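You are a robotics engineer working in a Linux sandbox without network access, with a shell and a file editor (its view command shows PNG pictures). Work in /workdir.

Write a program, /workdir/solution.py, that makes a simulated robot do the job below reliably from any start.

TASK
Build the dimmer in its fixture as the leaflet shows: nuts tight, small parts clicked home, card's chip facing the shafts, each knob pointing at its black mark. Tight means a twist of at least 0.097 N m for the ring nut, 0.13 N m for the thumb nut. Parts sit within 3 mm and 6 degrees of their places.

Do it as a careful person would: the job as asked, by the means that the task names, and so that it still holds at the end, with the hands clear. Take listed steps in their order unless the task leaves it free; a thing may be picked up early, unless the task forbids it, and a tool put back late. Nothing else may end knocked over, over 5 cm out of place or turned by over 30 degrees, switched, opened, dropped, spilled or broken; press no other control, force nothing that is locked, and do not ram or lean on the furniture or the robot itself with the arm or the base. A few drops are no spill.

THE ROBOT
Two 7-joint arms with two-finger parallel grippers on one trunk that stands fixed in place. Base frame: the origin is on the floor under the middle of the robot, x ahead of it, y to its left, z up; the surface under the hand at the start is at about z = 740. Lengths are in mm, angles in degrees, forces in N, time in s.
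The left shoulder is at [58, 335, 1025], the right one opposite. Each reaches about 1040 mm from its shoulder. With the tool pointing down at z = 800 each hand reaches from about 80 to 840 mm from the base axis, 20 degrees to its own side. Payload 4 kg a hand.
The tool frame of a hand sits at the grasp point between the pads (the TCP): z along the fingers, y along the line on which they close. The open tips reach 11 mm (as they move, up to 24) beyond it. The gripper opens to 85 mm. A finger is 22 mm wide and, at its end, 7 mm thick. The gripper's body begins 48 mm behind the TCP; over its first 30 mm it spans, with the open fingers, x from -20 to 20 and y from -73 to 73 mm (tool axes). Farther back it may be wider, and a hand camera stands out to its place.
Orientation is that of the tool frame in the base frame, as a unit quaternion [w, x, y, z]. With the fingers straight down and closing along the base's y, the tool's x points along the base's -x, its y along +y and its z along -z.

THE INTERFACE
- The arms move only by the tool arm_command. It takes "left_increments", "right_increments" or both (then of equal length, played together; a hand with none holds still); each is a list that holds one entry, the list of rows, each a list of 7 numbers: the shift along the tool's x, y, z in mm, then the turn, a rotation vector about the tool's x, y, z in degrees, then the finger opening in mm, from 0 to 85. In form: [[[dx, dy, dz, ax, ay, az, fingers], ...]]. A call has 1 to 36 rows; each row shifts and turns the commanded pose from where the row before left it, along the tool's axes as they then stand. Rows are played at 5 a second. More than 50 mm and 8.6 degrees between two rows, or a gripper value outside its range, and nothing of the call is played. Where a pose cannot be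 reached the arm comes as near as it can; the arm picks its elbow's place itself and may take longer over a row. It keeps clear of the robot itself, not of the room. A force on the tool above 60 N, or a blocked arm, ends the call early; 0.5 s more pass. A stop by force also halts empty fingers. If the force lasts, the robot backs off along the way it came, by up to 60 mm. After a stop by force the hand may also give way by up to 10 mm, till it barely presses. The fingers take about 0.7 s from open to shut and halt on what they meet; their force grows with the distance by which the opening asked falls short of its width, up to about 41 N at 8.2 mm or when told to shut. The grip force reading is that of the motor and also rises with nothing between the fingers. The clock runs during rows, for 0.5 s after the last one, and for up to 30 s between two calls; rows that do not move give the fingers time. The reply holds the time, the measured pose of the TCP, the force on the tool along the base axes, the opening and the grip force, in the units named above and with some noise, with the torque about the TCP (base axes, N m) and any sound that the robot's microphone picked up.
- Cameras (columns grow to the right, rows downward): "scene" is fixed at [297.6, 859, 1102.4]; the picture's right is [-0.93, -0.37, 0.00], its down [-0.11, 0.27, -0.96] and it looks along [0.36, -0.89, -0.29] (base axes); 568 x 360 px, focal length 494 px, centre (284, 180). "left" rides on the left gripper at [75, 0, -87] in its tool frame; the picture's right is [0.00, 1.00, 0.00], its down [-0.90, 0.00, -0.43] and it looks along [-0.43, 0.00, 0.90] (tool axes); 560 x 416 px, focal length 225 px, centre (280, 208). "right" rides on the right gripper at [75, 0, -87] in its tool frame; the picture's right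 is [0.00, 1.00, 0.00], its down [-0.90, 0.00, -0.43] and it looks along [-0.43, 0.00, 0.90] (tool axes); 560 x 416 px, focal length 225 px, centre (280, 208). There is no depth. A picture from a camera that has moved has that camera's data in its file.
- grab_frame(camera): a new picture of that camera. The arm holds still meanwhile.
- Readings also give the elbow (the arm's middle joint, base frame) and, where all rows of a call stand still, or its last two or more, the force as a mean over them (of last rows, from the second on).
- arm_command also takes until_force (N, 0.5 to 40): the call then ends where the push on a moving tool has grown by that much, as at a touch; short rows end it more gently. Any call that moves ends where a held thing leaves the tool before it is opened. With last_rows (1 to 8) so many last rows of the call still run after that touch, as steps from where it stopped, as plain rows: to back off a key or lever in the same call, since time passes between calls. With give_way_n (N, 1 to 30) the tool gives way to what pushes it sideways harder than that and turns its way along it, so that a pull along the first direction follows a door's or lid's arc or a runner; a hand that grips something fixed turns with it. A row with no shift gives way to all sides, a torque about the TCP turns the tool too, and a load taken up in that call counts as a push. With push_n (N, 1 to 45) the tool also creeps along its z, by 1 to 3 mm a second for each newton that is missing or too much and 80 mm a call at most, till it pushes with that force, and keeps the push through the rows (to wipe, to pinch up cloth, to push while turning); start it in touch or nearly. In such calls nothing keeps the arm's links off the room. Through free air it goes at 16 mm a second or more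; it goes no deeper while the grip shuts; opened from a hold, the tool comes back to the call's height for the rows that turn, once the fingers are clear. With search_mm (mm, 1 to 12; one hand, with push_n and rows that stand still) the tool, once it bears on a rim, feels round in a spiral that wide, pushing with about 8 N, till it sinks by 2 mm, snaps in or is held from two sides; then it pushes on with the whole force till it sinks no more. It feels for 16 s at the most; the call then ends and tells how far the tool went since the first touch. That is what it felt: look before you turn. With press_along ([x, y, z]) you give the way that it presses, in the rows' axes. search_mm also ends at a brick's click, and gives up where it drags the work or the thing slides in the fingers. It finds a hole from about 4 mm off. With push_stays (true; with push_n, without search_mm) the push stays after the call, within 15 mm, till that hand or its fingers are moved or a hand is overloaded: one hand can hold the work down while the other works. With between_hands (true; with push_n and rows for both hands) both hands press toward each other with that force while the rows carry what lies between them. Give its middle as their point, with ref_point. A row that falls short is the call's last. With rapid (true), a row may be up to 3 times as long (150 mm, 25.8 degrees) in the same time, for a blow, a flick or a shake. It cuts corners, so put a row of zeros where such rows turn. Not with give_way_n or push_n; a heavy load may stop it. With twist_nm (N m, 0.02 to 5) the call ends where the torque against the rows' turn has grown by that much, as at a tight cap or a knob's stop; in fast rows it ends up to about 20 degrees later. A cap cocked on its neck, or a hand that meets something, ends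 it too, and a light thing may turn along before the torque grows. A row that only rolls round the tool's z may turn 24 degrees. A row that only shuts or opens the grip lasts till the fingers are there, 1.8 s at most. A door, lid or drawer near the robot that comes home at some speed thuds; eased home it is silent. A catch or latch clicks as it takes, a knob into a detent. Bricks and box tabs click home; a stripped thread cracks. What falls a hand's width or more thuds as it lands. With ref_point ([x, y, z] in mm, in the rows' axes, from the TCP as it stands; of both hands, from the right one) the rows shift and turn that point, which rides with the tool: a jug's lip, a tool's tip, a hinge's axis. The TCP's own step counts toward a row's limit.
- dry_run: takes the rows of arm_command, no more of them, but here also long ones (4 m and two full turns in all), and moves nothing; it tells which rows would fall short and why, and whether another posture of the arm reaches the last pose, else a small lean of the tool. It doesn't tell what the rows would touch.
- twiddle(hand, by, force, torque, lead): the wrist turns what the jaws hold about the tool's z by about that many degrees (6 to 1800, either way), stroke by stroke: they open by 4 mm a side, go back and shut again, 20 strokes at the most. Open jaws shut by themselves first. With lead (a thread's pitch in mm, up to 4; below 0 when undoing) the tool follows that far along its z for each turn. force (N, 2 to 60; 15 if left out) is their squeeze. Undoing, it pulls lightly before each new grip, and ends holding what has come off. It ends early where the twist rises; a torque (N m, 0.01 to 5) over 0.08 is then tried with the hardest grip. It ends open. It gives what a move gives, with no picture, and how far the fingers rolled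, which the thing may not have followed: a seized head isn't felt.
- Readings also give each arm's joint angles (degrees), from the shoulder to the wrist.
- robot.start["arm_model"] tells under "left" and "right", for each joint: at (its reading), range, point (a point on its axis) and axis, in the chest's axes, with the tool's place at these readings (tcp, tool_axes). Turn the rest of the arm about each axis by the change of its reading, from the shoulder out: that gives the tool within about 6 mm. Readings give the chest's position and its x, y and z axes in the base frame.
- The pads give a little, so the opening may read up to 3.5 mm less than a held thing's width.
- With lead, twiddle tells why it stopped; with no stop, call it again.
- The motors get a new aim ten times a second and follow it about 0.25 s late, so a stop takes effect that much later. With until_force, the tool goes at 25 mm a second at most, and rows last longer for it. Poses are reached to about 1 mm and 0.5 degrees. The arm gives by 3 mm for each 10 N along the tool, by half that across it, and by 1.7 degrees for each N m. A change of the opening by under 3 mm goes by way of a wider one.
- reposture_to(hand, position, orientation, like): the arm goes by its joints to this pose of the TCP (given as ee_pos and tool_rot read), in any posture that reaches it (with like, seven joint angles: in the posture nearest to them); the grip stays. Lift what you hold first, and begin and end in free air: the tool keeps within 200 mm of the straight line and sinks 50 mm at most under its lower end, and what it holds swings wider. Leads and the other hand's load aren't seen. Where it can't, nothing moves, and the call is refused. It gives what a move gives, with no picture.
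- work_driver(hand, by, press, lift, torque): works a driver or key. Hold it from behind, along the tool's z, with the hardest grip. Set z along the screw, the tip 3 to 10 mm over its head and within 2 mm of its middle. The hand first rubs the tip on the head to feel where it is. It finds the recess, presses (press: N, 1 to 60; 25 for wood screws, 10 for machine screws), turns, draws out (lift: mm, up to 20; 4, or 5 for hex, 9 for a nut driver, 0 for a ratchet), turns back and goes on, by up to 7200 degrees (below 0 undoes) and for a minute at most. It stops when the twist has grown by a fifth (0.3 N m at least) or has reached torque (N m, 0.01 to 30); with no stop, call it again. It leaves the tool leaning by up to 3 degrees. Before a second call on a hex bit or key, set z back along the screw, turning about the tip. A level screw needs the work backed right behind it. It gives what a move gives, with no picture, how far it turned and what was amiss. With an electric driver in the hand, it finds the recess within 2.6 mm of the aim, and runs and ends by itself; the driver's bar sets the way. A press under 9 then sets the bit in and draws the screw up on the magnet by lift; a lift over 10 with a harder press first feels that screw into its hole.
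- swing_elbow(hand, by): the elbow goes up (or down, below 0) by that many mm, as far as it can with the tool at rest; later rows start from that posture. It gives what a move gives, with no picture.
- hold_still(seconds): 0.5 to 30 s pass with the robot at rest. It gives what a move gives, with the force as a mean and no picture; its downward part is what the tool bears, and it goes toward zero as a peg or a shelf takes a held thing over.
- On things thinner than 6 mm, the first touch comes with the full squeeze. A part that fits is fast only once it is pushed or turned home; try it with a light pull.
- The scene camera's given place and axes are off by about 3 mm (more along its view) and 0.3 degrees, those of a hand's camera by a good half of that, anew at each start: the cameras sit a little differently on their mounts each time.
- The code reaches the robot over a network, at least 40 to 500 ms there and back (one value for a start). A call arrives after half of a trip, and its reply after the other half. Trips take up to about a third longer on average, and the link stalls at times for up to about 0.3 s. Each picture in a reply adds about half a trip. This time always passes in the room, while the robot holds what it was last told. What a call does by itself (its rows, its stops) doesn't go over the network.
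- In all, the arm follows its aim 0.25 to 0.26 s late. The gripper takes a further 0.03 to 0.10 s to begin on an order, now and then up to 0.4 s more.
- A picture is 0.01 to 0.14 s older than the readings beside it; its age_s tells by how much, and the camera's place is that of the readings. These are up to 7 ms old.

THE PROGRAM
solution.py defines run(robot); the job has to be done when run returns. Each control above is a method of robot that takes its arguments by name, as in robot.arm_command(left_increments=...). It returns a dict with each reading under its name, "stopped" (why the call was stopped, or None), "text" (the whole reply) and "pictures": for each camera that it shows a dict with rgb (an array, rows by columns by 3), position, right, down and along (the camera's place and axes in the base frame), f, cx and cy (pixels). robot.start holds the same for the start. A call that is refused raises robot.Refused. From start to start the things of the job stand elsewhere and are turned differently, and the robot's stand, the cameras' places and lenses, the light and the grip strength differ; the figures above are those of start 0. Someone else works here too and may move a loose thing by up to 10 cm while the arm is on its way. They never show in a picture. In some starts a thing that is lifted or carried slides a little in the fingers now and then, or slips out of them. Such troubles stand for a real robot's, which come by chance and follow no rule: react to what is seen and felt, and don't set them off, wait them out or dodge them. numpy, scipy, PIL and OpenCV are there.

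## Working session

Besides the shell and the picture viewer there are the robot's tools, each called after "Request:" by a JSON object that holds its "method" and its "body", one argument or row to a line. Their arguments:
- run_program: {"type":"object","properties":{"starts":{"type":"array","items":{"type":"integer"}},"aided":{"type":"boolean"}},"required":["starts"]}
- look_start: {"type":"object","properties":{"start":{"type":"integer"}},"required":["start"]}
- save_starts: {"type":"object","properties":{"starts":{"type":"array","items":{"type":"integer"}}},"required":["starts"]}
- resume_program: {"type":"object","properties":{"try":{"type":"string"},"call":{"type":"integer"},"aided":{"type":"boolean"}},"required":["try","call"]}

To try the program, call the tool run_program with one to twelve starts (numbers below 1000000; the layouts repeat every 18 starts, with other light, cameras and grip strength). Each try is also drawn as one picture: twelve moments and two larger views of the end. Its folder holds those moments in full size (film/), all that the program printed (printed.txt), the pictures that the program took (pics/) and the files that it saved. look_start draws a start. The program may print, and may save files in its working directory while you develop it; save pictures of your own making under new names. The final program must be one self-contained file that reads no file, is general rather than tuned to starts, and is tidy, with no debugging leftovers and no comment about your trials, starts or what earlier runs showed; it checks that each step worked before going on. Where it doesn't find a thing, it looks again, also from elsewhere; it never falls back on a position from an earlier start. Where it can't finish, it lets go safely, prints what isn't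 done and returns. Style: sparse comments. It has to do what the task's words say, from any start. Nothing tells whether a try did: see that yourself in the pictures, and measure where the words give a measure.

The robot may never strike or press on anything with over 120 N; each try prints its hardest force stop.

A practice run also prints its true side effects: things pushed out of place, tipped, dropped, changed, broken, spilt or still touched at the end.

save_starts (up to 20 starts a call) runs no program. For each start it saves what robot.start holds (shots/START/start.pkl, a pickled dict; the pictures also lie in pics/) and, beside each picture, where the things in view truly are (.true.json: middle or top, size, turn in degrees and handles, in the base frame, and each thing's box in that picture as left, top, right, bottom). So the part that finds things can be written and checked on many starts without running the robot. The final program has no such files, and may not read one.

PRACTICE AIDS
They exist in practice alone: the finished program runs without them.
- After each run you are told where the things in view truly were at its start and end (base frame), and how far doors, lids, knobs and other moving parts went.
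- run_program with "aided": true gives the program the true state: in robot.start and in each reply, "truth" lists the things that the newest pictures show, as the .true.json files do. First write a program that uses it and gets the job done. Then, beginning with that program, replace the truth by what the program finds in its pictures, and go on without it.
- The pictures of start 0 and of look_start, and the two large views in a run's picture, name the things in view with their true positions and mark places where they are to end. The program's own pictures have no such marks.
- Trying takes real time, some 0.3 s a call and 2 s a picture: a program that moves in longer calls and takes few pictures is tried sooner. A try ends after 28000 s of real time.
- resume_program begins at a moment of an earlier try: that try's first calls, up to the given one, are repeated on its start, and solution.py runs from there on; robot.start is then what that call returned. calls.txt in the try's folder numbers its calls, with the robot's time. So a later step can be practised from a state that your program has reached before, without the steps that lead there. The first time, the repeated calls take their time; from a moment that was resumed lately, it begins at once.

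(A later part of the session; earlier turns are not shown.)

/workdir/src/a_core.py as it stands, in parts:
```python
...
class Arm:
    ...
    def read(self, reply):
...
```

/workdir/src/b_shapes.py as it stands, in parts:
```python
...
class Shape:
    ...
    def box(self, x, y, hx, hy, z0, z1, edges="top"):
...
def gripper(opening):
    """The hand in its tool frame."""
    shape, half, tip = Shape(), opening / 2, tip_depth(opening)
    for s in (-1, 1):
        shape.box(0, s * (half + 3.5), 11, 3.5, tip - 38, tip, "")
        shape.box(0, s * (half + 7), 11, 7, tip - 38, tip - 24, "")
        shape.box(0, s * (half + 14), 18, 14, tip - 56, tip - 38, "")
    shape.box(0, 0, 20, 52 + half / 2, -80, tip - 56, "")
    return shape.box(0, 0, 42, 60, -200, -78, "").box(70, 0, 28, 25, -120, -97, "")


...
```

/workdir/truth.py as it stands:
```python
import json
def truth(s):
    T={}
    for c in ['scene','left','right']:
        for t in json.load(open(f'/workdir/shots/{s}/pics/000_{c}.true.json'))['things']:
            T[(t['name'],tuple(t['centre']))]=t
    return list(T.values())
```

```bash
cd /workdir && sed -n 1,330p src/f_job.py
```

```text
# ---------------------------------------------------------------- the job

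@dataclasses.dataclass
class Step:
    """A part and its seat on the base part; rim is the height over the seat at which it first can touch."""
    name: str
    kind: Kind
    base: Kind
    seat: np.ndarray
    rim: float
    push: float = 0.0
    thread: float = 0.0
    pitch: float = 0.0
    torque: float = 0.0


MARK = 135.0
STEPS = [
    Step("board", board_kind, fixture_kind, flat(0, 0, 20), 7),
    Step("relay", relay_kind, board_kind, flat(13, 40, 2.5), 4.5, push=18),
    Step("card", card_kind, board_kind, flat(13, 0, 2), 5.3, push=14),
    Step("fuse", fuse_kind, board_kind, flat(13, -40.6, 9.5), 6.5, push=26),
    Step("cover", cover_kind, fixture_kind, flat(0, 0, 14), 55),
    *[Step(f"{side} thumb nut", thumb_kind, fixture_kind, flat(0, y, 44), 13, thread=4.8, pitch=0.8, torque=0.13)
      for side, y in (("left", STUD_Y), ("right", -STUD_Y))],
    *[Step(f"ring nut of the {colour} channel", ring_kind, board_kind, flat(SHAFT_X, y, 24), 25,
           thread=5.4, pitch=0.9, torque=0.097) for colour, y in CHANNELS.items()],
    *[Step(f"{colour} lens", lens_kinds[colour], cover_kind, flat(LENS_X, y, 24), 6, push=12)
      for colour, y in CHANNELS.items()],
    *[Step(f"{colour} knob", knob_kinds[colour], board_kind, flat(SHAFT_X, y, 35, MARK), 14, push=15)
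      for colour, y in CHANNELS.items()],
]
IN_TRAY = {card_kind: flat(25, 45, 4), fuse_kind: flat(24.5, -45, 15.3)}
# Places to look from, beside the fixture: x, y outward, height, yaw, lean.
STATIONS = [(-50, 215, 160, 10, 0), (50, 215, 150, 179, 25), (-95, 125, 160, -15, 0), (70, 335, 150, 170, 25),
            (-75, 345, 160, 35, 0), (70, 125, 150, 190, 30)]
FIXTURE_VIEWS = [(30, 50, 95, 0, 30), (20, 50, 110, 0, 0), (-10, 40, 110, 90, 0), (-30, 50, 110, 179, 12)]
PARK = (-120, 400, 160, 170, 0)
BENCH = np.array([600.0, 0.0, 740.0])


def clicked(reply):
    return "heard" in reply["text"] and any(word in reply["text"] for word in ("snap", "click"))


def top(thing):
    return apply(thing.pose, thing.kind.shape.skin)[:, 2].max()


class Job:
    def __init__(self, robot):
        self.robot = robot
        self.arms = [Arm(robot, name) for name in ("left", "right")]
        self.middle = BENCH
        self.built, self.loose, self.views = [Thing(fixture_kind, np.eye(4))], [], []
        self.emptied, self.dismissed = set(), []
        self.placed, self.home, self.rolled = False, False, 0.0

    # ------------------------------------------------------------ moving

    def assembly(self, arm):
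        return [Thing(thing.kind, arm.fixture @ thing.pose) for thing in self.built]

    def other(self, arm):
        return self.arms[arm is self.arms[0]]

    def handiest(self, T):
        """The arm to work at this pose in the fixture's frame, and the place as that arm has it."""
        def cost(arm):
            tool = downward(apply(arm.fixture, T[:3, 3]) + Z * 25)
            return max(arm.stretch(tool), 715) + apart(arm.now, tool) / 100

        arm = min(self.arms, key=cost)
        return arm, apply(arm.fixture, T[:3, 3])

    def station(self, arm, x, y, height, yaw, lean):
        return arm.eased(downward(self.middle + (x, y * arm.side, height), yaw * arm.side, lean))

    def headroom(self, arm, T, P):
        """How far the tool has to rise from T for its points P to pass over everything."""
        P = apply(T, P)
        least = 86 if not arm.load else 24 if any(thing.kind is cover_kind for thing in self.built) else 34
        rise = self.middle[2] + least - P[:, 2].min()
        for thing in self.assembly(arm) + self.loose if arm.load else ():
            Q, (low, high) = apply(inv(thing.ground), P), thing.kind.shape.bounds
            over = ((Q > low - 22) & (Q < high + 22))[:, :2].all(1)
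            if over.any():
                rise = max(rise, top(thing) + 12 - P[over, 2].min())
        return rise

    def route(self, arm, target):
        """Up, across at a safe height and down again, keeping away from the leaflet behind the fixture."""
        corners = []
        if apart(arm.aim, target) > 60:
            corners = [shifted(T, -X * max(T[0, 3] - self.middle[0] - 40, 0)) for T in (arm.aim, target)]
        path = arm.path([*corners, target], 17 if arm.load else 28)
        P = gripper(round(max(arm.width, arm.fingers))).skin[::3]
        if arm.load:
            P = np.vstack([P, apply(arm.load.pose, arm.load.kind.shape.skin)])
        heights = np.array([T[2, 3] + self.headroom(arm, arm.eased(T, REACH + 2), P) for T in path])
        steps = abs(np.subtract.outer(*[np.arange(len(path))] * 2))
        heights = (heights - 12 * np.maximum(steps - 1, 0)).max(1)
        if not arm.load:
            heights = np.maximum(heights, [T[2, 3] for T in path])
        return [arm.eased(pose((*T[:2, 3], z), T[:3, :3]), REACH + 2) for T, z in zip(path, heights)]

    def travel(self, arm, target, fingers=None):
        """Takes the tool to the target, or with a load to a place above it; the other hand keeps away."""
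        other = self.other(arm)
        if apart(other.now, self.station(other, *PARK)) > 40:
            self.travel_alone(other, self.station(other, *PARK))
        self.travel_alone(arm, target, fingers)

    def travel_alone(self, arm, target, fingers=None):
        way = self.route(arm, target)
        reply = arm.go(*way, *[target] * (not arm.load), fingers=fingers, speed=21 if arm.load else 32, rest=3)
        self.check_grip(arm)
        if reply["stopped"] or apart(arm.now, target) > 12:
            raise Trouble(f"the {arm.name} hand did not get to its place: {reply['stopped']}")

    def both_to(self, station):
        moves = {}
        for arm in self.arms:
            target = self.station(arm, *station)
            moves[arm] = arm.rows(self.route(arm, target) + [target], 85)
        together(moves, rest=3)

    # ------------------------------------------------------------ looking

    def find_fixture(self):
        pictures = self.robot.start["pictures"]
        views = [View(arm.eye, pictures[arm.name], arm.width) for arm in self.arms]
        views.append(View(Eye(pictures["scene"], np.eye(4)), pictures["scene"]))
        for station in STATIONS:
            for T, _ in slab_guesses(fixture_kind, views, BENCH, 1):
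                self.middle = T[:3, 3]
                if all(self.calibrate(arm, T) for arm in self.arms):
                    self.middle = np.mean([arm.fixture[:3, 3] for arm in self.arms], 0)
                    return
            self.middle = BENCH
            self.both_to(station)
            views = views[-4:] + [arm.look() for arm in self.arms]
        raise Trouble("the fixture was not found")

    def calibrate(self, arm, T):
        views = []
        for station in FIXTURE_VIEWS:
            self.travel(arm, self.station(arm, *station))
            views.append(arm.look())
        arm.eye.errors = np.zeros(7)
        arm.fixture = calibrate(arm.eye, sweep(FIXTURE, turned(T, range(-4, 5, 2)), grid(10, 1.5), views)[0], views)
        return support(FIXTURE, arm.fixture, views)[0] > 0.55

    def large(self, arm):
        return self.assembly(arm) + [thing for thing in self.loose if thing.kind.large]

    def survey(self, wanted):
        """Looks over the bench from one pair of places after another, till a part of this kind is seen."""
        self.loose, self.views, seen = [], [], []
        for k in range(0, len(STATIONS), 2):
            views = []
            for station in STATIONS[k:k + 2]:
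                self.both_to(station)
                views += [arm.look() for arm in self.arms]
            for kind in (tray_kind, cover_kind, board_kind):
                if all(thing.kind is not kind for thing in self.built + self.loose):
                    found = find_large(kind, views, self.middle, self.large(self.arms[0]))
                    self.loose += [found] if found and found.score > 0.45 else []
            self.note(find_small(views, self.middle, self.large(self.arms[0])))
            self.views, seen = self.views or views, seen + views
            if not self.candidates(wanted) and not wanted.large:
                self.note(self.fallen(wanted, seen, lambda p: on_bench(p, self.middle)))
            if self.candidates(wanted):
                return
        self.emptied, self.dismissed = set(), []
        raise Trouble(f"no {wanted.name} was found")

    def fallen(self, kind, views, near):
        """Parts of this kind in any position, where nothing else is known to stand."""
        arm = self.arms[0]
        taken = [thing for thing in self.assembly(arm) + self.loose if not thing.kind.large and thing.score > 0.75]

        def vacant(p):
            return near(p) and clearance(p[None], taken) > 3

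        return find_fallen(kind, views, self.middle, self.large(arm), vacant)

    def note(self, things):
        self.loose = [old for old in self.loose if old.kind.large
                      or all(apart(old.ground, new.ground) > 12 for new in things)] + things

    def candidates(self, kind):
        if kind in IN_TRAY and kind not in self.emptied:
            return [Thing(kind, thing.pose @ IN_TRAY[kind]) for thing in self.loose if thing.kind is tray_kind]
        return [thing for thing in self.loose if thing.kind is kind and thing.score > 0.5
                and all(apart(thing.pose, T) > 20 for T in self.dismissed)]

    def look_round(self, arm, p, height=75):
        """Pictures of the place p from up to three sides."""
        for yaw in (180, 110, 250):
            tool = arm.eased(downward(p + Z * height, arm.bearing(p) + yaw))
            self.travel(arm, arm.eased(shifted(tool, unit(tool[:3, 0] * (1, 1, 0)) * -25)), 85)
            yield arm.look()

    def look_closely(self, arm, thing):
        """Renews what is known of the things around the part, and returns it as it now stands."""
        kind, view = thing.kind, arm.look()
        in_tray = kind in IN_TRAY and kind not in self.emptied
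        for old in [old for old in self.loose if old.kind.large and apart(old.pose, thing.pose) < 100]:
            self.loose.remove(old)
            needed = old.kind is (tray_kind if in_tray else kind)
            new = settle_on(old, [view], self.large(arm))
            if new.score < 0.5 and needed:
                new = find_large(old.kind, [view], self.middle, self.large(arm))
            self.loose += [new] if new and new.score > 0.45 else [] if needed else [old]
        self.loose = [other for other in self.loose if other is not thing]

        def near(p):
            return np.linalg.norm(p[:2] - thing.at[:2]) < 150

        def nearest():
            found = [new for new in self.candidates(kind) if near(new.at)]
            return min(found, key=lambda new: apart(new.pose, thing.pose), default=None)

        self.note(find_small([view], self.middle, self.large(arm), near))
        seen = nearest()
        if in_tray and seen and kind is card_kind and (silhouette(view, kind, seen.pose) or 0) < 0.3:
            self.emptied.add(kind)
            in_tray = seen = None
        if not in_tray and not kind.large and (seen is None or seen.score < 0.7 or thing.fall):
            self.loose = [other for other in self.loose if other is not seen]
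            self.note(self.fallen(kind, [view, *self.look_round(arm, (seen or thing).at)], near))
            seen = nearest()
        return seen

    # ------------------------------------------------------------ planning

    def around(self, thing):
        return self.assembly(self.arms[0]) + [other for other in self.loose if other is not thing]

    def meeting(self, taker, hold):
        """The part's pose for a handover: both hands lean alike, each from its own side, above everything."""
        half = between(hold.tool[:3, 2], -Z) / 2
        ways = [rot(X * -half * taker.side) @ Z, rot(X * half * taker.side) @ -Z]
        R = Rotation.align_vectors(ways, [Z, hold.tool[:3, 2]])[0].as_matrix()
        low = apply(pose(R=R) @ hold.tool, gripper(round(hold.width)).skin)[:, 2].min()
        return pose((np.clip(self.middle[0] - 110, 480, 560), self.middle[1], self.middle[2] + 90 - low), R)

    def plan(self, thing, goals, before=None):
        """How to bring the part to one of the goals; one that lies goes from hand to hand."""
        kind, here, fixed = thing.kind, self.around(before or thing), self.assembly(self.arms[0])
        if not thing.lies:
            return choose(self.arms, kind.grips, thing.pose, goals, here, fixed)
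        best = Plan()
        for giver, hold in itertools.product(self.arms, stub_grips(thing)):
            taker, opening = self.other(giver), hold.width + SPARE
            T = self.meeting(taker, hold)
            cost = hold.cost + posture_cost(giver, thing.pose @ hold.tool, opening, here)
            if cost < best.cost and giver.reaches(T @ hold.tool):
                then = choose([taker], high_grips(kind, hold), T, goals if kind is card_kind else [inv(
                    taker.fixture) @ flat(*T[:3, 3], yaw) for yaw in range(0, 360, 90)],
                    [(gripper(round(hold.width)), T @ hold.tool)], fixed)
                if cost + then.cost < best.cost:
                    best = Plan(cost + then.cost, giver, hold, T, then)
        return best

    def free_spots(self, thing):
        """Level poses on the bench at which the survey showed nothing but bench, the handiest first."""
        low, high = thing.kind.shape.bounds if thing.kind.large else np.outer((-1, 1), (22, 22, 0))
        P = np.array(list(itertools.product(np.arange(low[0] - 16, high[0] + 20, 8),
                                            np.arange(low[1] - 16, high[1] + 20, 8), [0])))
        cells, share = seen_from_above(self.views, ("bench",), self.middle, 0)
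        free = (share > 0.3) | (thing.kind.shape.distance(apply(inv(thing.pose), cells.reshape(-1, 3))) < 6).reshape(
            share.shape)
        spots = []
        for x, y, yaw in itertools.product(range(-180, 161, 20), range(-400, 381, 20), range(0, 180, 15)):
            T = flat(*self.middle + (x, y, 0), yaw)
            i, j = np.rint((apply(T, P) - cells[0, 0])[:, :2].T / CELL).astype(int)
            if free[i.clip(0, free.shape[0] - 1), j.clip(0, free.shape[1] - 1)].all():
                spots += turned(T, (0, 180))
        spots.sort(key=lambda T: apart(T, thing.pose) + 5 * max(
            min(np.linalg.norm((T[:3, 3] - arm.shoulder)[:2]) for arm in self.arms) - 640, 0))
        kept = []
        for T in spots:
            if len(kept) < 60 and all(apart(T, U) > 50 or between(T[:3, 0], U[:3, 0]) > 25 for U in kept):
                kept.append(T)
                yield T

    def plan_stop(self, thing, goals):
        """A plan for setting the part down where it can be gripped anew."""
        rough, here, best = rough_grips(thing), self.around(thing), Plan()
        fall = thing.fall if thing.lies else 0
        for tried, spot in enumerate(self.free_spots(thing)):
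            there = Thing(thing.kind, spot @ thing.kind.rests[fall], fall=fall)
            if self.plan(there, goals, thing).cost < 18:
                plan = choose(self.arms, rough, thing.pose, [inv(self.arms[0].fixture) @ there.pose], here, here)
                best = min(best, plan, key=lambda plan: plan.cost)
            if best.cost < 12 + tried / 2:
                break
        return best

    # ------------------------------------------------------------ fetching

    def fetch(self, kind, goals):
        """Picks up a part of this kind with a grip that suits one of the goals; returns that plan."""
        for _ in range(9):
            if not self.candidates(kind):
                self.survey(kind)
            thing = min(self.candidates(kind), key=lambda thing: apart(thing.pose, self.arms[0].fixture @ goals[0])
                        - 2000 * min(thing.score, 0.7) + 500 * thing.lies)
            plan = direct = self.plan(thing, goals)
            if plan.cost > 25 and (kind not in IN_TRAY or kind in self.emptied):
                plan = min(plan, self.plan_stop(thing, goals), key=lambda plan: plan.cost)
            if plan.arm is None:
                self.dismissed.append(thing.pose)
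                raise Trouble(f"the {kind.name} is out of reach")
            arm, seen = plan.arm, self.approach(plan, thing)
            if seen is None:
                continue
            self.take(arm, seen, plan.grip)
            if plan.then:
                arm = self.hand_over(plan)
            if plan is direct and (not plan.then or kind is card_kind):
                return plan.then or plan
            if plan.then:
                self.set_aside(arm)
            else:
                self.put_down(arm, arm.fixture @ plan.goal, seen.fall if seen.lies else 0)
```

```bash
cd /workdir && sed -n 330,610p src/f_job.py; cat src/z_dev.py build.py d1.py skip.py quick.py
```

```text
                self.put_down(arm, arm.fixture @ plan.goal, seen.fall if seen.lies else 0)
        raise Trouble(f"the {kind.name} could not be picked up")

    def approach(self, plan, thing):
        """Hovers over the part and returns it as it now stands, unless that calls for another plan."""
        arm, kind, tool = plan.arm, thing.kind, thing.pose @ plan.grip.tool
        up = max(42, self.middle[2] + 56 + tip_depth(plan.grip.width) - tool[2, 3])
        hover, opening = arm.eased(shifted(tool, Z * up)), min(plan.grip.width + 24, 85)
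        self.travel(arm, hover, opening)
        seen = self.look_closely(arm, thing)
        if seen is None:
            self.dismissed += [thing.pose] * (thing.score < 0.7)
            return None
        if not seen.fall and (kind.period == 180 or not kind.period and kind.shape is not KNOB):
            turn = wrap(heading(thing.pose[:3, 0]) - heading(seen.pose[:3, 0]))
            seen.pose = turned(seen.pose, [180 * round(turn / 180) if kind.period else turn])[0]
        if apart(seen.ground, thing.ground) > 12 or np.linalg.norm(rotvec(inv(thing.pose) @ seen.pose)) > 15:
            return None
        if arm.error(hover)[0] > 5:
            self.travel(arm, hover, opening)
        return seen

    def grasp(self, arm, thing, grip, way=Z):
        """Comes in against the direction way and shuts the fingers on the part."""
        tool, opening = thing.pose @ grip.tool, grip.width + SPARE
        tips = apply(tool, Z * tip_depth(grip.width)) @ way - 11 * abs(tool[:3, 0] @ way)
        clear = min((apply(thing.pose, thing.kind.shape.skin) @ way).max() - tips + 4, (arm.at - tool[:3, 3]) @ way)
        arm.go(arm.eased(shifted(tool, way * clear), REACH + 2), fingers=opening, speed=5, rest=3, until_force=6)
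        if not arm.reply["stopped"]:
            arm.settle(tool, 0.9, 2, speed=5, until_force=5)
        if arm.error(tool)[0] > 2.5:
            raise Trouble(f"the fingers did not get round the {thing.kind.name}")
        arm.grip(0)
        slack = {fuse_kind: 1.2, cover_kind: 5}.get(thing.kind, 2)
        if not grip.width - min(slack, 2.5) < arm.width < grip.width + slack:
            width = arm.width
            arm.grip(max(opening, width + RELEASE))
            raise Trouble(f"the fingers closed to {width} mm on the {thing.kind.name}")
        miss = apply(inv(arm.now), tool[:3, 3]) * (1, 0, 1)
        arm.load, arm.held = Thing(thing.kind, pose(miss) @ inv(grip.tool)), arm.width

    def take(self, arm, thing, grip):
        self.emptied.add(thing.kind)
        self.grasp(arm, thing, grip)
        self.loose = [other for other in self.loose if other is not thing]
        arm.go(shifted(arm.aim, Z * 12), speed=4)
        self.check_grip(arm)

    def check_grip(self, arm):
        if arm.load and (arm.width < arm.held - 2.5 or "left the tool" in (arm.reply["stopped"] or "")):
            raise Trouble(f"the {arm.load.kind.name} slipped in the fingers or out of them")

    def hand_over(self, plan):
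        giver, taker, grip = plan.arm, plan.then.arm, plan.then.grip
        self.travel(giver, plan.goal @ inv(giver.load.pose))
        giver.settle(plan.goal @ inv(giver.load.pose), speed=15)
        self.check_grip(giver)
        thing = Thing(giver.load.kind, giver.now @ giver.load.pose)
        self.travel_alone(taker, shifted(thing.pose @ grip.tool, thing.pose[:3, 2] * 50), grip.width + SPARE)
        self.grasp(taker, thing, grip, thing.pose[:3, 2])
        self.let_go(giver, 50, -giver.now[:3, 2])
        self.check_grip(taker)
        return taker

    def set_aside(self, arm):
        """Puts the held part down on a free piece of bench; the card goes back into the tray."""
        thing = Thing(arm.load.kind, arm.now @ arm.load.pose)
        others = self.around(None)
        for spot in self.free_spots(thing):
            T = spot @ thing.rest
            if posture_cost(arm, T @ inv(arm.load.pose), arm.held + SPARE, others) < 4:
                return self.put_down(arm, T)
        raise Trouble(f"there is no free place for the {thing.kind.name}")

    def put_down(self, arm, T, fall=0):
        tool = T @ inv(arm.load.pose)
        self.travel(arm, tool)
        arm.go(shifted(tool, Z * 14), speed=5, until_force=4)
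        if not arm.reply["stopped"]:
            arm.go(shifted(tool, -Z * 10), speed=1.5, until_force=3)
        self.loose.append(Thing(arm.load.kind, T, fall=fall))
        self.let_go(arm)

    def let_go(self, arm, far=45, way=Z):
        arm.load = None
        arm.grip(min(arm.width + RELEASE, 85))
        arm.go(shifted(arm.aim, way * 6), arm.eased(shifted(arm.aim, way * far), REACH + 2), speed=10, rest=3)

    # ------------------------------------------------------------ fitting

    def see_load(self, arm):
        """Finds out whether the part has slid in the fingers."""
        view = arm.look()
        kind, T = arm.load.kind, view.tool @ arm.load.pose
        frame = flat(*apply(view.tool, Z * 18), heading(cross(view.tool[:3, 1], Z)))
        tipped = [frame @ pose(R=rot(Y * a)) @ inv(frame) @ T for a in (range(-8, 9) if kind.large else [0])]
        U = sweep(kind.shape, tipped, -np.outer(np.arange(0, 12 if kind.large else 6, 0.5), Z), [view])[0]
        U = fit(kind.shape, T, [view], (1, 0, 4, 0, 3, 0.5) if kind.large else (0.3, 0, 4, 0, 0, 0), frame=frame, start=U)
        gain = support(kind.shape, U, [view])[0] - support(kind.shape, T, [view])[0]
        if kind.large and gain > -0.05 or kind is not fuse_kind and gain > 0.15 and T[2, 3] - U[2, 3] > 2.5:
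            arm.load.pose = inv(view.tool) @ U

    def insert(self, arm, step, seat):
        """Brings the held part onto its seat, a nut onto its thread, the fuse into the mouth of its clips."""
        self.travel(arm, seat @ inv(arm.load.pose))
        for attempt, aside in enumerate((0, 0, 1.5, -1.5, 3, -3) if step.kind is fuse_kind else (0, 0, 0)):
            arm.settle(arm.eased(shifted(seat @ inv(arm.load.pose), Z * (step.rim + 9)), REACH + 2), 1.5, 2,
                       speed=5, until_force=5)
            self.check_grip(arm)
            self.see_load(arm)
            tool = shifted(seat, X * aside) @ inv(arm.load.pose)
            arm.settle(arm.eased(shifted(tool, Z * (step.rim + 3)), REACH + 4), 0.6, 3, speed=3)
            if step.rim > 40:
                arm.go(shifted(tool, Z * 30), speed=4, until_force=4, rest=2)
            self.home = clicked(arm.go(shifted(tool, -Z * 2.5), speed=1.5, until_force=4))
            self.check_grip(arm)
            sunk = tool[2, 3] + step.thread + (5.3 if step.kind is fuse_kind else 1.5)
            if not self.home and arm.at[2] > sunk and step.kind is not fuse_kind:
                self.home = clicked(arm.play([arm.still()] * 3, push_n=step.push or 9, search_mm=2.5 + 1.5 * attempt,
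                                             press_along=[float(v) for v in -arm.now[2, :3]]))
                self.check_grip(arm)
            if self.home or arm.at[2] < sunk:
                return
            arm.go(shifted(arm.aim, Z * (tool[2, 3] + step.rim + 4 - arm.aim[2, 3])), speed=4)
        raise Trouble(f"the {step.name} did not go into its place")

    def place(self, step):
        kind, seat = step.kind, next(thing for thing in self.built if thing.kind is step.base).pose @ step.seat
        plan = self.fetch(kind, turned(seat, range(0, 360, 360 if kind.shape is KNOB else kind.period or 15)))
        arm, seat = plan.arm, plan.arm.fixture @ plan.goal
        self.insert(arm, step, seat)
        self.let_go(arm)
        if kind.large:
            view, others = arm.look(), self.assembly(arm)
            seat = fit(kind.shape, seat, [view], (0.5, 0.5, 0, 0, 0, 0.3), others=others)
            if support(kind.shape, seat, [view], others)[0] < 0.45:
                raise Trouble(f"the {step.name} does not sit as it should")
        self.built.append(Thing(kind, inv(arm.fixture) @ seat))
        self.placed, self.rolled = True, 0.0

    def missing(self, step):
        self.built.pop()
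        self.placed = False
        return Trouble(f"the {step.name} is not in its place")

    def press_home(self, step):
        """Presses on the part with the shut finger tips."""
        arm, p = self.handiest(self.built[-1].pose)
        tool = arm.over(p + Z * step.kind.shape.bounds[1][2], 180, 0)
        self.travel(arm, arm.eased(shifted(tool, Z * 45)), 0)
        arm.settle(shifted(tool, Z * 10), speed=5, until_force=5)
        heard = clicked(arm.go(shifted(tool, -Z * 2.5), speed=1.5, until_force=3))
        if arm.reply["stopped"] and not heard:
            heard = clicked(arm.go(shifted(tool, -Z * (GIVE * step.push + 3)), speed=1.5, until_force=step.push))
        self.home = heard or abs(arm.at[2] - tool[2, 3]) < 1.5
        arm.go(shifted(arm.aim, Z * 8), speed=4)
        arm.go(arm.eased(shifted(tool, Z * 45), REACH + 2), fingers=40, speed=10, rest=3)

    def shows_part(self):
        """Whether the last part's colour is seen in its place, if need be from several sides."""
        thing = self.built[-1]
        arm, p = self.handiest(thing.pose)
        shares = (silhouette(view, thing.kind, arm.fixture @ thing.pose) or 0
                  for view in itertools.chain([arm.look()], self.look_round(arm, p, 90)))
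        return any(share > (0.15 if thing.kind.shape is LENS else 0.35) for share in shares)

    def screw_down(self, step):
        """Turns a nut till the twist has twice risen to well over the least that is asked."""
        arm, p = self.handiest(self.built[-1].pose)
        width, yaw, tight = step.kind.grips[0].width, arm.bearing(p) + 255, 0
        p = p + Z * (2.5 if step.kind is ring_kind else 4.5)
        self.travel(arm, arm.eased(arm.over(p + Z * 45, yaw, width)), width + SPARE)
        for stroke in range(10):
            up = max(step.thread - step.pitch * self.rolled / 360, 1.0)
            arm.settle(arm.over(p + Z * up, yaw, width), 0.7, 3, fingers=width + SPARE, speed=5, until_force=5)
            if arm.reply["stopped"]:
                raise Trouble(f"the fingers did not get round the {step.name}")
            if not stroke:
                squeeze = arm.grip(0)[arm.name + "_grasp_force"]
                if abs(arm.width - width) > 2:
                    raise self.missing(step)
                arm.grip(width + SPARE)
            early = tight and self.rolled < 0.7 * 360 * step.thread / step.pitch
            turn = -150 if early else 60 if tight else 900
            reply = arm.read(self.robot.twiddle(hand=arm.name, by=turn, lead=step.pitch * np.sign(turn).item(),
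                                                torque=step.torque * float(np.clip(squeeze / 18, 1.25, 1.5))))
            arm.aim, arm.fingers = arm.now, min(arm.width, 85)
            self.rolled += abs(reply["fingers rolled"]) * np.sign(turn)
            stiff = any(words in (reply["stopped"] or "") for words in ("torque asked", "too hard"))
            tight = tight + 1 if stiff and not early else 0
            if tight > 1:
                return self.let_go(arm)
        raise Trouble(f"the {step.name} did not come tight")

    def do(self, step):
        if not self.placed:
            self.place(step)
        if step.thread:
            self.screw_down(step)
        elif step.push:
            if not self.home:
                self.press_home(step)
            if not self.shows_part():
                raise self.missing(step)
            if not self.home:
                raise Trouble(f"the {step.name} did not click home")
        self.placed, self.dismissed = False, []

    def aim_knob(self, knob):
        """Reads where a fitted knob points, and turns it to its mark if it is off."""
        for _ in range(4):
            arm, p = self.handiest(knob.pose)
            T = arm.fixture @ knob.pose
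            angle, clearly = max((pointer(view, T) for view in itertools.islice(self.look_round(arm, p, 70), 1)),
                                 key=lambda reading: reading[1])
            off = wrap(angle - heading(T[:3, 0]))
            if clearly > 0.2 and abs(off) < 3:
                return
            others = [thing for thing in self.assembly(arm) if thing.kind is not knob.kind]
            thing = Thing(knob.kind, turned(T, [off])[0])
            plan = choose([arm], knob.kind.grips, thing.pose, [knob.pose], others, others)
            if clearly < 0.2 or plan.arm is None:
                break
            self.travel(arm, arm.eased(shifted(thing.pose @ plan.grip.tool, Z * 42)), plan.grip.width + SPARE)
            self.grasp(arm, thing, plan.grip)
            about = arm.aim @ inv(thing.pose @ plan.grip.tool) @ thing.pose
            arm.go(*[U @ inv(about) @ arm.aim for U in turned(about, np.linspace(0, -off, int(abs(off) / 3) + 2)[1:])],
                   rest=3, twist_nm=0.15)
            self.let_go(arm)
        raise Trouble(f"the {knob.kind.name} does not point at its mark")

    # ------------------------------------------------------------ recovering

    def back_off(self):
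        """Puts down what a hand still holds, and raises the hands."""
        for arm in self.arms:
            if arm.load and arm.width < 1.2:
                arm.load = None
        for arm in sorted(self.arms, key=lambda arm: arm.load is not None):
            if arm.load:
                arm.held = arm.width
                arm.go(arm.eased(shifted(arm.aim, Z * 5), REACH + 2), speed=4)
                self.set_aside(arm)
            elif arm.at[2] < self.middle[2] + 110 or self.other(arm).load:
                self.let_go(arm, 35, -arm.now[:3, 2] if self.other(arm).load else Z)
        self.loose = []

    def persist(self, name, action, *arguments):
        """Tries an action a few times, backing off after each failure."""
        for attempt in range(6):
            try:
                if attempt:
                    self.back_off()
                return action(*arguments)
            except (Trouble, self.robot.Refused) as trouble:
                print(f"{name}: {trouble}")
        raise Trouble(f"gave up on the {name}")


def run(robot):
    job, left = Job(robot), list(STEPS)
    try:
        job.persist("fixture", job.find_fixture)
        while left:
            job.persist(left[0].name, job.do, left[0])
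            left.pop(0)
        for knob in job.built[-len(CHANNELS):]:
            job.persist(knob.kind.name, job.aim_knob, knob)
    except Trouble as trouble:
        print(f"{trouble}; not done:", ", ".join(step.name for step in left) or "turning the knobs to their marks")
        job.back_off()
    job.both_to(PARK)
import pickle as _pk, os as _os, time as _tm
np.set_printoptions(precision=2, suppress=True, linewidth=200)
_out = open('out.txt', 'w')
def say(*a): print(*a, file=_out, flush=True)
def six(T): return np.concatenate([T[:3, 3], rotvec(T)])
class Recorder:
    def __init__(s, robot, n=0):
        s.robot, s.start, s.Refused, s.n, s.pics = robot, robot.start, robot.Refused, n, 0
        s.file = open('calls.pkl', 'wb'); _pk.dump(('start', {}, robot.start), s.file); s.file.flush(); s.truth = {}
    def __getattr__(s, name):
        def call(**kw):
            try: r = getattr(s.robot, name)(**kw)
            except s.Refused as e:
                say('   REFUSED', name, e); _pk.dump((name, kw, str(e)), s.file); raise
            s.n += 1
            keep = dict(r)
            if r.get('pictures'): keep['pictures'] = {c: {**p, 'rgb': cv2.imencode('.png', p['rgb'][..., ::-1])[1]} for c, p in r['pictures'].items()}
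            _pk.dump((name, kw, keep), s.file); s.file.flush()
            opt = ' '.join(f'{k[0]}{len(v[0])}' if k.endswith('increments') else f'{k}={v}' for k, v in kw.items() if k not in ('position', 'orientation'))
            line = f'   #{s.n} {name[:3]} {opt}'
            if name == 'grab_frame': line += f' pic{s.pics}'; s.pics += 1
            hands = [h for h in ('left', 'right') if h + '_increments' in kw or kw.get('hand') == h]
            if 't' in r:
                line += f" t={r['t']}"
                for h in hands if len(hands) == 1 else []: line += f" {r[h+'_ee_pos']} F{r[h+'_force']} w{r[h+'_width']} g{r[h+'_grasp_force']}"
            if r.get('stopped'): line += ' STOP ' + str(r['stopped'])
            extra = [l for l in r.get('text', '').split('\n') if l.strip() and not l.startswith(('left_', 'right_', 't:', 'chest', 'left ', 'right ')) and l != r.get('stopped') and l not in str(r.get('stopped'))]
            if name != 'grab_frame' and extra: line += ' | ' + ' | '.join(extra)
            say(line.replace('the force on the tool changed by as much as was asked', 'force').replace("; the commanded pose now lies on the row's line, as far along as the tool got", ' [line]').replace('; the commanded pose is now the measured one', ' [meas]').replace('stopped in ', '').replace(' (right hand)', '').replace(' (left hand)', ''))
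            return r
        return call
import glob,sys
# python build.py [dev files...]  -> solution.py ; without arguments the final program
src=''.join(open(f).read() for f in sorted(glob.glob('/workdir/src/[a-y]*.py')))
if len(sys.argv)>1: src+='\n'+open('/workdir/src/z_dev.py').read()+''.join('\n'+open(f).read() for f in sys.argv[1:])
open('/workdir/solution.py','w').write(src); compile(src,'solution.py','exec')
import traceback as _tb
QUICK=False
_truth=[None]
def _tname(n): return n.replace(' lamp','').replace('blue relay','relay').replace('dimmer ','').replace('red driver ','').replace('ceramic ','')
def _cmp(kind,T):
    c=apply(T,(kind.shape.bounds[0]+kind.shape.bounds[1])/2)
    L=[t for t in _truth[0] or [] if _tname(t['name'])==kind.name]
    if not L: return ''
    t=min(L,key=lambda t:np.linalg.norm(c-t['centre']))
    y=wrap(t['yaw']+(-135 if kind.shape is KNOB else 90)-heading(T[:3,0]))
    return f" TRUE d={np.round(t['centre']-c,1)} yaw={y if kind.period or kind.shape is KNOB else 0:.0f} tilt={t.get('tilt')}"
def _wrap(cls,name,after=None,before=None):
    f=getattr(cls,name)
    def g(*a,**k):
        t0=_tm.process_time(); b=before(*a,**k) if before else None
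        r=f(*a,**k)
        if after: after(r,b,_tm.process_time()-t0,*a,**k)
        return r
    setattr(cls,name,g)
_look=Arm.look
def _look2(self):
    r=self.robot.grab_frame(camera=self.name); _truth[0]=r.get('truth'); picture=r['pictures'][self.name]
    self.eye.mounts = self.eye.mounts[-14:] + [inv(self.now) @ camera_pose(picture)]
    v=View(self.eye, picture, self.width); self.last=v
    _pk.dump(('meta',dict(arm=self.name,errors=self.eye.errors,mount=self.eye.mount,width=self.width,fixture=self.fixture,now=self.now,load=self.load and (self.load.kind.name,self.load.pose),
        built=[(t.kind.name,t.pose) for t in _job[0].built],loose=[(t.kind.name,t.pose,t.score) for t in _job[0].loose],caller=[f.name for f in _tb.extract_stack() if f.name not in ('g','_look2','<listcomp>')][-3:]),None),self.robot.file); self.robot.file.flush()
    return v
Arm.look=_look2
_job=[None]
_wrap(Job,'calibrate',lambda r,b,dt,j,a,T: say('>> cal',a.name,r,six(a.fixture),a.eye.errors))
_wrap(Job,'survey',lambda r,b,dt,j,w: say('>> survey',w.name,f'{dt:.0f}s',[(t.kind.name,*map(int,t.at[:2]),int(t.score*100)) for t in j.loose]))
_wrap(Job,'look_closely',lambda r,b,dt,j,a,t: say('>> hover',a.name,t.kind.name,f'{dt:.1f}s',None if r is None else f'{six(inv(t.pose)@r.pose)[[0,1,2,5]]} s={r.score:.2f}'+_cmp(t.kind,r.pose)))
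_wrap(Job,'plan_stop',lambda r,b,dt,j,t,g: say('>> STOP plan',r and (r[0],r[1].name,six(r[3]))))
_wrap(Job,'take',before=lambda j,a,t,g: say('>> take',a.name,t.kind.name,t.at,f'w={g.width} cost={g.cost:.1f} lean={between(g.tool[:3,2],-Z):.0f} yaw={a.split(t.pose@g.tool)[1]:.0f} stretch={a.stretch(t.pose@g.tool):.0f}'))
def _after_take(j,a):
    v=a.look(); say('>> taken',a.width,a.reply[a.name+'_grasp_force'],_cmp(a.load.kind,v.tool@a.load.pose))
Job.after_take=_after_take
_wrap(Job,'see_load',lambda r,b,dt,j,a,v: say('>> inhand',a.load.pose[:3,3]-b[:3,3],rotvec(a.load.pose@inv(b)),'sup %.2f %d'%support(a.load.kind.shape,v.tool@a.load.pose,[v]),_cmp(a.load.kind,v.tool@a.load.pose)),lambda j,a,v:a.load.pose.copy())
_wrap(Job,'press',lambda r,b,dt,j,a,s,g,T,n: say('>> press',s.name,r,a.at-T[:3,3],f"{a.reply['t']-b:.0f}s"),lambda j,a,*x:a.reply['t'])
def _chk(r,b,dt,j,a,s,seat):
    T=a.fixture@j.built[-1].pose; say('>> check',six(inv(seat)@T)[[0,1,5]],'sup %.2f %d'%support(s.kind.shape,T,[a.last],j.assembly(a)[:-1]),_cmp(s.kind,T),pointer(a.last,T) if s.kind.shape is KNOB else '')
_wrap(Job,'check',_chk)
_wrap(Job,'do',before=lambda j,s: say('>> ====',s.name,'t=',max(a.reply['t'] for a in j.arms),'call',j.robot.n,_tm.strftime('%H:%M:%S'),f'cpu={_tm.process_time():.0f}'))
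_init=Job.__init__
def _init2(s,r): _init(s,r); _job[0]=s
Job.__init__=_init2
def _quick(j,step,seat): pass
_print=print
def print(*a,**k):
    if 'file' in k: _print(*a,**k)
    else: _print(*a); _print('>> !!',*a,file=_out,flush=True)
_run=run
def run(robot):
    if QUICK: Job.screw_down=_quick
    try: _run(Recorder(robot))
    except Exception: say('>> CRASH',_tb.format_exc())
    say('>> END',_tm.strftime('%H:%M:%S'),f'cpu={_tm.process_time():.0f}')
def _run(robot):
    job = Job(robot)
    job.find_fixture()
    for step in STEPS:
        for attempt in range(2):
            try:
                n=len(job.built); job.do(step); break
            except (Trouble,robot.Refused) as trouble:
                print(f"{step.name}: {trouble}")
                for a in job.arms:
                    if a.at[2]<job.middle[2]+170: a.look()
                job.back_off()
                for a in job.arms:
                    if a.at[2]<job.middle[2]+170: a.look()
                if len(job.built)>n: break
        else:
            print('SKIPPED',step.name)
            if step.kind.shape.radius>50: break
    job.both_to(PARK)
QUICK=True
```

```bash
cd /workdir; cat t32.py t15.py t16.py; cat rp.py lib.py
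```

```text
from rp import *
B=[(BOARD,flat(0,0,20)),(FIXTURE,np.eye(4))]
for k,goal,extra,hd in ((relay_kind,flat(13,40,22.5),[],0),(card_kind,flat(13,0,22),[(RELAY,flat(13,40,22.5))],90),(fuse_kind,flat(13,-40.6,29.5),[(CARD,flat(13,0,22))],0),(fuse_kind,flat(13,-40.6,33),[(CARD,flat(13,0,22))],0)):
    print(k.name)
    for p in (0,5,10,15,20,25,30):
        G=[g for g in k.grips if round(between(g.tool[:3,2],-Z))==p and (p==0 or abs(heading(g.tool[:3,2])-hd)<5) and heading(g.tool[:3,1])>-45 and heading(g.tool[:3,1])<135]
        print('  ',p,[(round(g.cost,1),round(float(room(gripper(round(g.width+RELEASE)),goal@g.tool,B+extra,5)),1)) for g in G])
from rp import *
from truth import truth
for s in [int(a) for a in sys.argv[1:]] or range(18):
    st=pickle.load(open(f'shots/{s}/start.pkl','rb'))
    class Rb: start=st
    arms=[Arm(Rb,h) for h in ('left','right')]; tr=truth(s)
    c=[t for t in tr if t['name']=='red driver card'][0]['centre']; F=flat(c[0]-24,c[1]+225,740)
    for a in arms: a.fixture=F
    loose=[]
    for t in tr:
        k=KN[tname(t['name'])]; z=t['foot_top_z'][0]+3*(k is fuse_kind)
        loose.append(Thing(k,flat(*t['centre'][:2],z,t['yaw']+(-135 if k.shape is KNOB else 90))))
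    fixed=[(FIXTURE,F),(TRAY,F@flat(0,-270,0))]; out=[]; t0=time.time()
    B=[(BOARD,F@flat(0,0,20))]; C=B+[(COVER,F@flat(0,0,14))]+[(KNOB,F@flat(-10,y,55)) for y in ()]
    for th in loose:
        k=th.kind; y=CHANNELS.get(k.name.split()[0],20)
        goal,there={'board':(flat(0,0,20),[]),'cover':(flat(0,0,14),B),'relay':(flat(13,40,22.5),B),'card':(flat(13,0,22),B),'fuse':(flat(13,-40.6,29.5),B),'thumb':(flat(0,100,44),C),'ring':(flat(-10,20,44),C),'lens':(flat(18,y,38),C),'knob':(flat(-10,y,55,135),C+[(KNOB,F@flat(-10,y+40,55))])}[[w for w in k.name.split() if w not in CHANNELS][0]]
        goals=turned(goal,range(0,360,k.period or 15) if k.shape is not KNOB else (0,))
        p=choose(arms,k.grips,th.pose,goals,[o for o in loose if o is not th]+fixed,there+fixed)
        if p.cost>11: out.append(f"{k.name}:{p.cost:.0f}"+(f"{p.arm.name[0]}p{between(p.grip.tool[:3,2],-Z):.0f}" if p.arm else 'NONE'))
    print(s,F[:2,3],round(time.time()-t0,1),out)
from survey import *
KN={k.name:k for k in (fixture_kind,tray_kind,cover_kind,board_kind)}
for s in [int(a) for a in sys.argv[1:]] or (0,3,5,6,11):
    V,tr,F=load(s); V=[v for v in V if v.tag!='cal']
    class Rb: start=pickle.load(open(f'shots/{s}/start.pkl','rb'))
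    job=Job(Rb); job.middle=F[:3,3]; job.views=V
    for a in job.arms: a.fixture=F
    known=[Thing(KN[n],T) for n,T in pickle.load(open(f'/tmp/known{s}.pkl','rb'))]
    job.loose=known[1:]+find_small(V,F[:3,3],known)
    for kind,goal in ((board_kind,flat(0,0,20)),(cover_kind,flat(0,0,14))):
        th=job.candidates(kind)[0]; t0=time.time(); p=job.plan(th,kind.grips,[goal]); 
        if p[0]>25:
            n=len(job.free_spots(th)); t1=time.time(); p=job.plan_stop(th,[goal])
            print(s,kind.name,six(th.pose),n,p and (round(p[0],1),p[1].name,p[2].tool[:3,3],between(p[2].tool[:3,2],-Z),p[2].tool[2,1],six(F@p[3])),round(t1-t0,1),round(time.time()-t1,1))
from lib import *
KN={k.name:k for k in (fixture_kind,tray_kind,cover_kind,board_kind,card_kind,fuse_kind,*SMALL)}
def tname(n): return n.replace(' lamp','').replace('blue relay','relay').replace('dimmer ','').replace('red driver ','').replace('ceramic ','')
def calls(run):
    f=open(f'/workdir/runs/{run}/calls.pkl','rb')
    while 1:
        try: yield pickle.load(f)
        except (EOFError,pickle.UnpicklingError): return
def pics(run,want=lambda i,m:True):
    i=-1; n=-1
    for name,kw,r in calls(run):
        if name=='meta':
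            if want(i,kw):
                p=dict(last['pictures'][kw['arm']]); p['rgb']=cv2.imdecode(p['rgb'],1)[...,::-1]
                e=Eye.__new__(Eye); e.mounts=[kw['mount']]; e.errors=kw['errors']
                v=View(e,p,kw['width']); v.i=i; v.n=n; v.meta=kw; v.truth=last.get('truth') or []; v.F=kw['fixture']; v.caller=kw['caller']; v.run=run
                if v.F is not None:
                    v.built=[Thing(KN[k],v.F@T) for k,T in kw['built']]; v.loose=[Thing(KN[k],T,s) for k,T,s in kw['loose']]
                    v.large=v.built+[t for t in v.loose if t.kind.shape.radius>50]
                v.load=kw['load'] and Thing(KN[kw['load'][0]],v.tool@kw['load'][1])
                yield v
        else:
            n+=1
            if name=='grab_frame': i+=1; last=r
def true(v,kind,near):
    L=[t for t in v.truth if tname(t['name'])==kind.name]
    return min(L,key=lambda t:np.linalg.norm(near-t['centre']),default=None)
PAL=np.array([(255,0,255),(255,255,255),(0,0,0),(90,90,90),(0,0,255),(0,128,255),(0,255,255),(0,200,0),(255,0,0),(200,150,100)],np.uint8)
def labs(v,u,r=30,size=200):
    x,y=np.maximum(np.asarray(u).astype(int)-r,0); return cv2.resize(PAL[v.labels[y:y+2*r,x:x+2*r]],(size,size),interpolation=0)
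def crop(v,u,r=30,size=200,items=None):
    return draw(v,items or [(KNOB,flat(0,0,0))],size,box=(*(u-r),*(u+r)),plain=not items)
"""dev: loads src into one namespace + drawing"""
import glob,pickle,os,sys,time
for _f in sorted(glob.glob('/workdir/src/[a-y]*.py')): exec(compile(open(_f).read(),_f,'exec'))
from mont import mont
np.set_printoptions(precision=2,suppress=True,linewidth=160)
def draw(view,items,size=420,pad=12,box=None,others=(),plain=False):
    V=[view.visible(s,T,others) for s,T in items]
    u=np.vstack([v[1] for v in V]); n=np.vstack([v[2] for v in V])
    if box is None:
        uu=u if len(u) else np.vstack([view.project(apply(T,s.points)) for s,T in items])
        lo=uu.min(0)-pad; hi=uu.max(0)+pad
    else: lo,hi=np.array(box[:2],float),np.array(box[2:],float)
    s=size/max(hi-lo); W,H=((hi-lo)*s).astype(int)
    im=cv2.warpAffine(np.ascontiguousarray(view.rgb[...,::-1]),np.array([[s,0,-lo[0]*s],[0,s,-lo[1]*s]]),(int(W),int(H)),flags=cv2.INTER_CUBIC)
    if not plain:
      for a,b in zip((u-lo)*s,n[:,::-1]*(1,-1)): cv2.line(im,tuple(((a-1.5*b)*8).astype(int)),tuple(((a+1.5*b)*8).astype(int)),(255,0,255),1,cv2.LINE_AA,3)
    return im
def label(im,t):
    im=np.ascontiguousarray(im); cv2.putText(im,str(t),(3,13),0,.45,(0,0,0),3); cv2.putText(im,str(t),(3,13),0,.45,(255,255,255),1); return im
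def show(ims,cols=4,out='v/a.png'): mont(ims,'/workdir/'+out,cols=cols,scale=1,rot=False)
def six(T): return np.concatenate([T[:3,3],rotvec(T)])
```

```bash
cd /workdir && python - <<'E'
import re
p='src/b_shapes.py'; s=open(p).read()
old=s[s.index("        shape.box(0, s * (half + 3.5), 11, 3.5, tip - 38, tip, \"\")"):s.index("    return shape.box(0, 0, 42, 60")]
new='''        shape.box(0, s * (half + 3.5), 11, 3.5, tip - 38, tip, "")
        shape.box(0, s * (half + 9.5), 7.5, 3, tip - 46, tip - 7.5, "")
        shape.box(0, s * (half + 7.5), 13.5, 6.5, tip - 60, tip - 40, "")
        shape.box(0, s * (half + 23), 13.5, 9, tip - 60, tip - 45, "")
    shape.box(0, 0, 20, 52 + half / 2, -80, tip - 60, "")
'''
open(p,'w').write(s.replace(old,new))
E
python t32.py; timeout 500 python -u t15.py
```

```text
relay
   0 [(0.0, 3.7), (2.0, 3.8), (2.5, -1.2), (4.5, -1.2), (2.5, 4.8), (4.5, 5.0)]
   5 [(1.0, 3.0), (3.0, 3.3), (3.5, -1.7), (5.5, -1.4), (3.5, 3.8), (5.5, 5.0)]
   10 [(2.0, 2.2), (4.0, 2.7), (4.5, -2.1), (6.5, -1.9), (4.5, 3.8), (6.5, 5.0)]
   15 [(3.0, 1.2), (5.0, 3.2), (5.5, -1.2), (7.5, -1.1), (5.5, 3.7), (7.5, 5.0)]
   20 [(4.0, -0.0), (6.0, 1.8), (6.5, -1.9), (8.5, -1.9), (6.5, 3.4), (8.5, 3.9)]
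   25 [(5.0, -1.6), (7.0, -0.3), (7.5, -2.4), (9.5, -2.0), (7.5, 0.6), (9.5, 1.3)]
   30 [(6.0, -2.4), (8.0, -1.9), (8.5, -2.6), (10.5, -2.6), (8.5, -2.2), (10.5, -1.4)]
card
   0 [(0.0, 2.8), (2.0, 3.4)]
   5 [(1.0, 2.8), (3.0, 3.0)]
   10 [(2.0, 2.1), (4.0, 3.0)]
   15 [(3.0, 1.4), (5.0, 3.1)]
   20 [(4.0, 1.2), (6.0, 2.1)]
   25 [(5.0, 1.1), (7.0, 1.7)]
   30 [(6.0, 1.2), (8.0, 1.7)]
fuse
   0 [(0.0, -1.9), (2.5, -1.9), (2.5, -1.9)]
   5 [(1.0, -1.9), (3.5, -2.6), (3.5, -1.9)]
   10 [(2.0, -1.9), (4.5, -2.7), (4.5, -1.9)]
   15 [(3.0, -1.9)]
   20 [(4.0, -2.7)]
   25 [(5.0, -4.4)]
   30 [(6.0, -4.4)]
fuse
   0 [(0.0, -1.9), (2.5, -1.9), (2.5, -1.9)]
   5 [(1.0, -1.9), (3.5, -2.2), (3.5, -1.9)]
   10 [(2.0, -1.4), (4.5, -2.6), (4.5, -1.9)]
   15 [(3.0, -1.2)]
   20 [(4.0, -1.6)]
   25 [(5.0, -2.4)]
   30 [(6.0, -3.4)]
0 [640. -10.] 19.1 ['cover:60NONE']
1 [640. -10.] 19.5 ['relay:60NONE']
2 [640. -60.] 16.6 ['red lens:13rp20']
3 [740. -10.] 18.0 ['cover:60NONE', 'card:11rp20', 'fuse:12rp5', 'red lens:12rp15', 'yellow lens:12rp15', 'green lens:11rp10']
4 [690. -10.] 17.0 ['cover:60NONE', 'red lens:11rp10']
5 [690. -10.] 18.6 ['board:60NONE', 'yellow lens:14rp25']
6 [690. -60.] 18.4 ['cover:60NONE']
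7 [640.  40.] 15.3 []
8 [640.  40.] 21.8 ['cover:21lp30']
9 [590. -10.] 19.6 []
10 [640. -60.] 20.3 []
11 [690.  40.] 17.3 ['cover:60NONE', 'relay:18rp25', 'red lens:14rp25']
12 [590.  40.] 17.5 []
13 [540.  40.] 19.4 []
14 [640.  40.] 17.2 []
15 [ 590. -110.] 21.3 []
16 [590. -60.] 18.0 []
17 [640.  40.] 14.4 ['red lens:12rp10']
```

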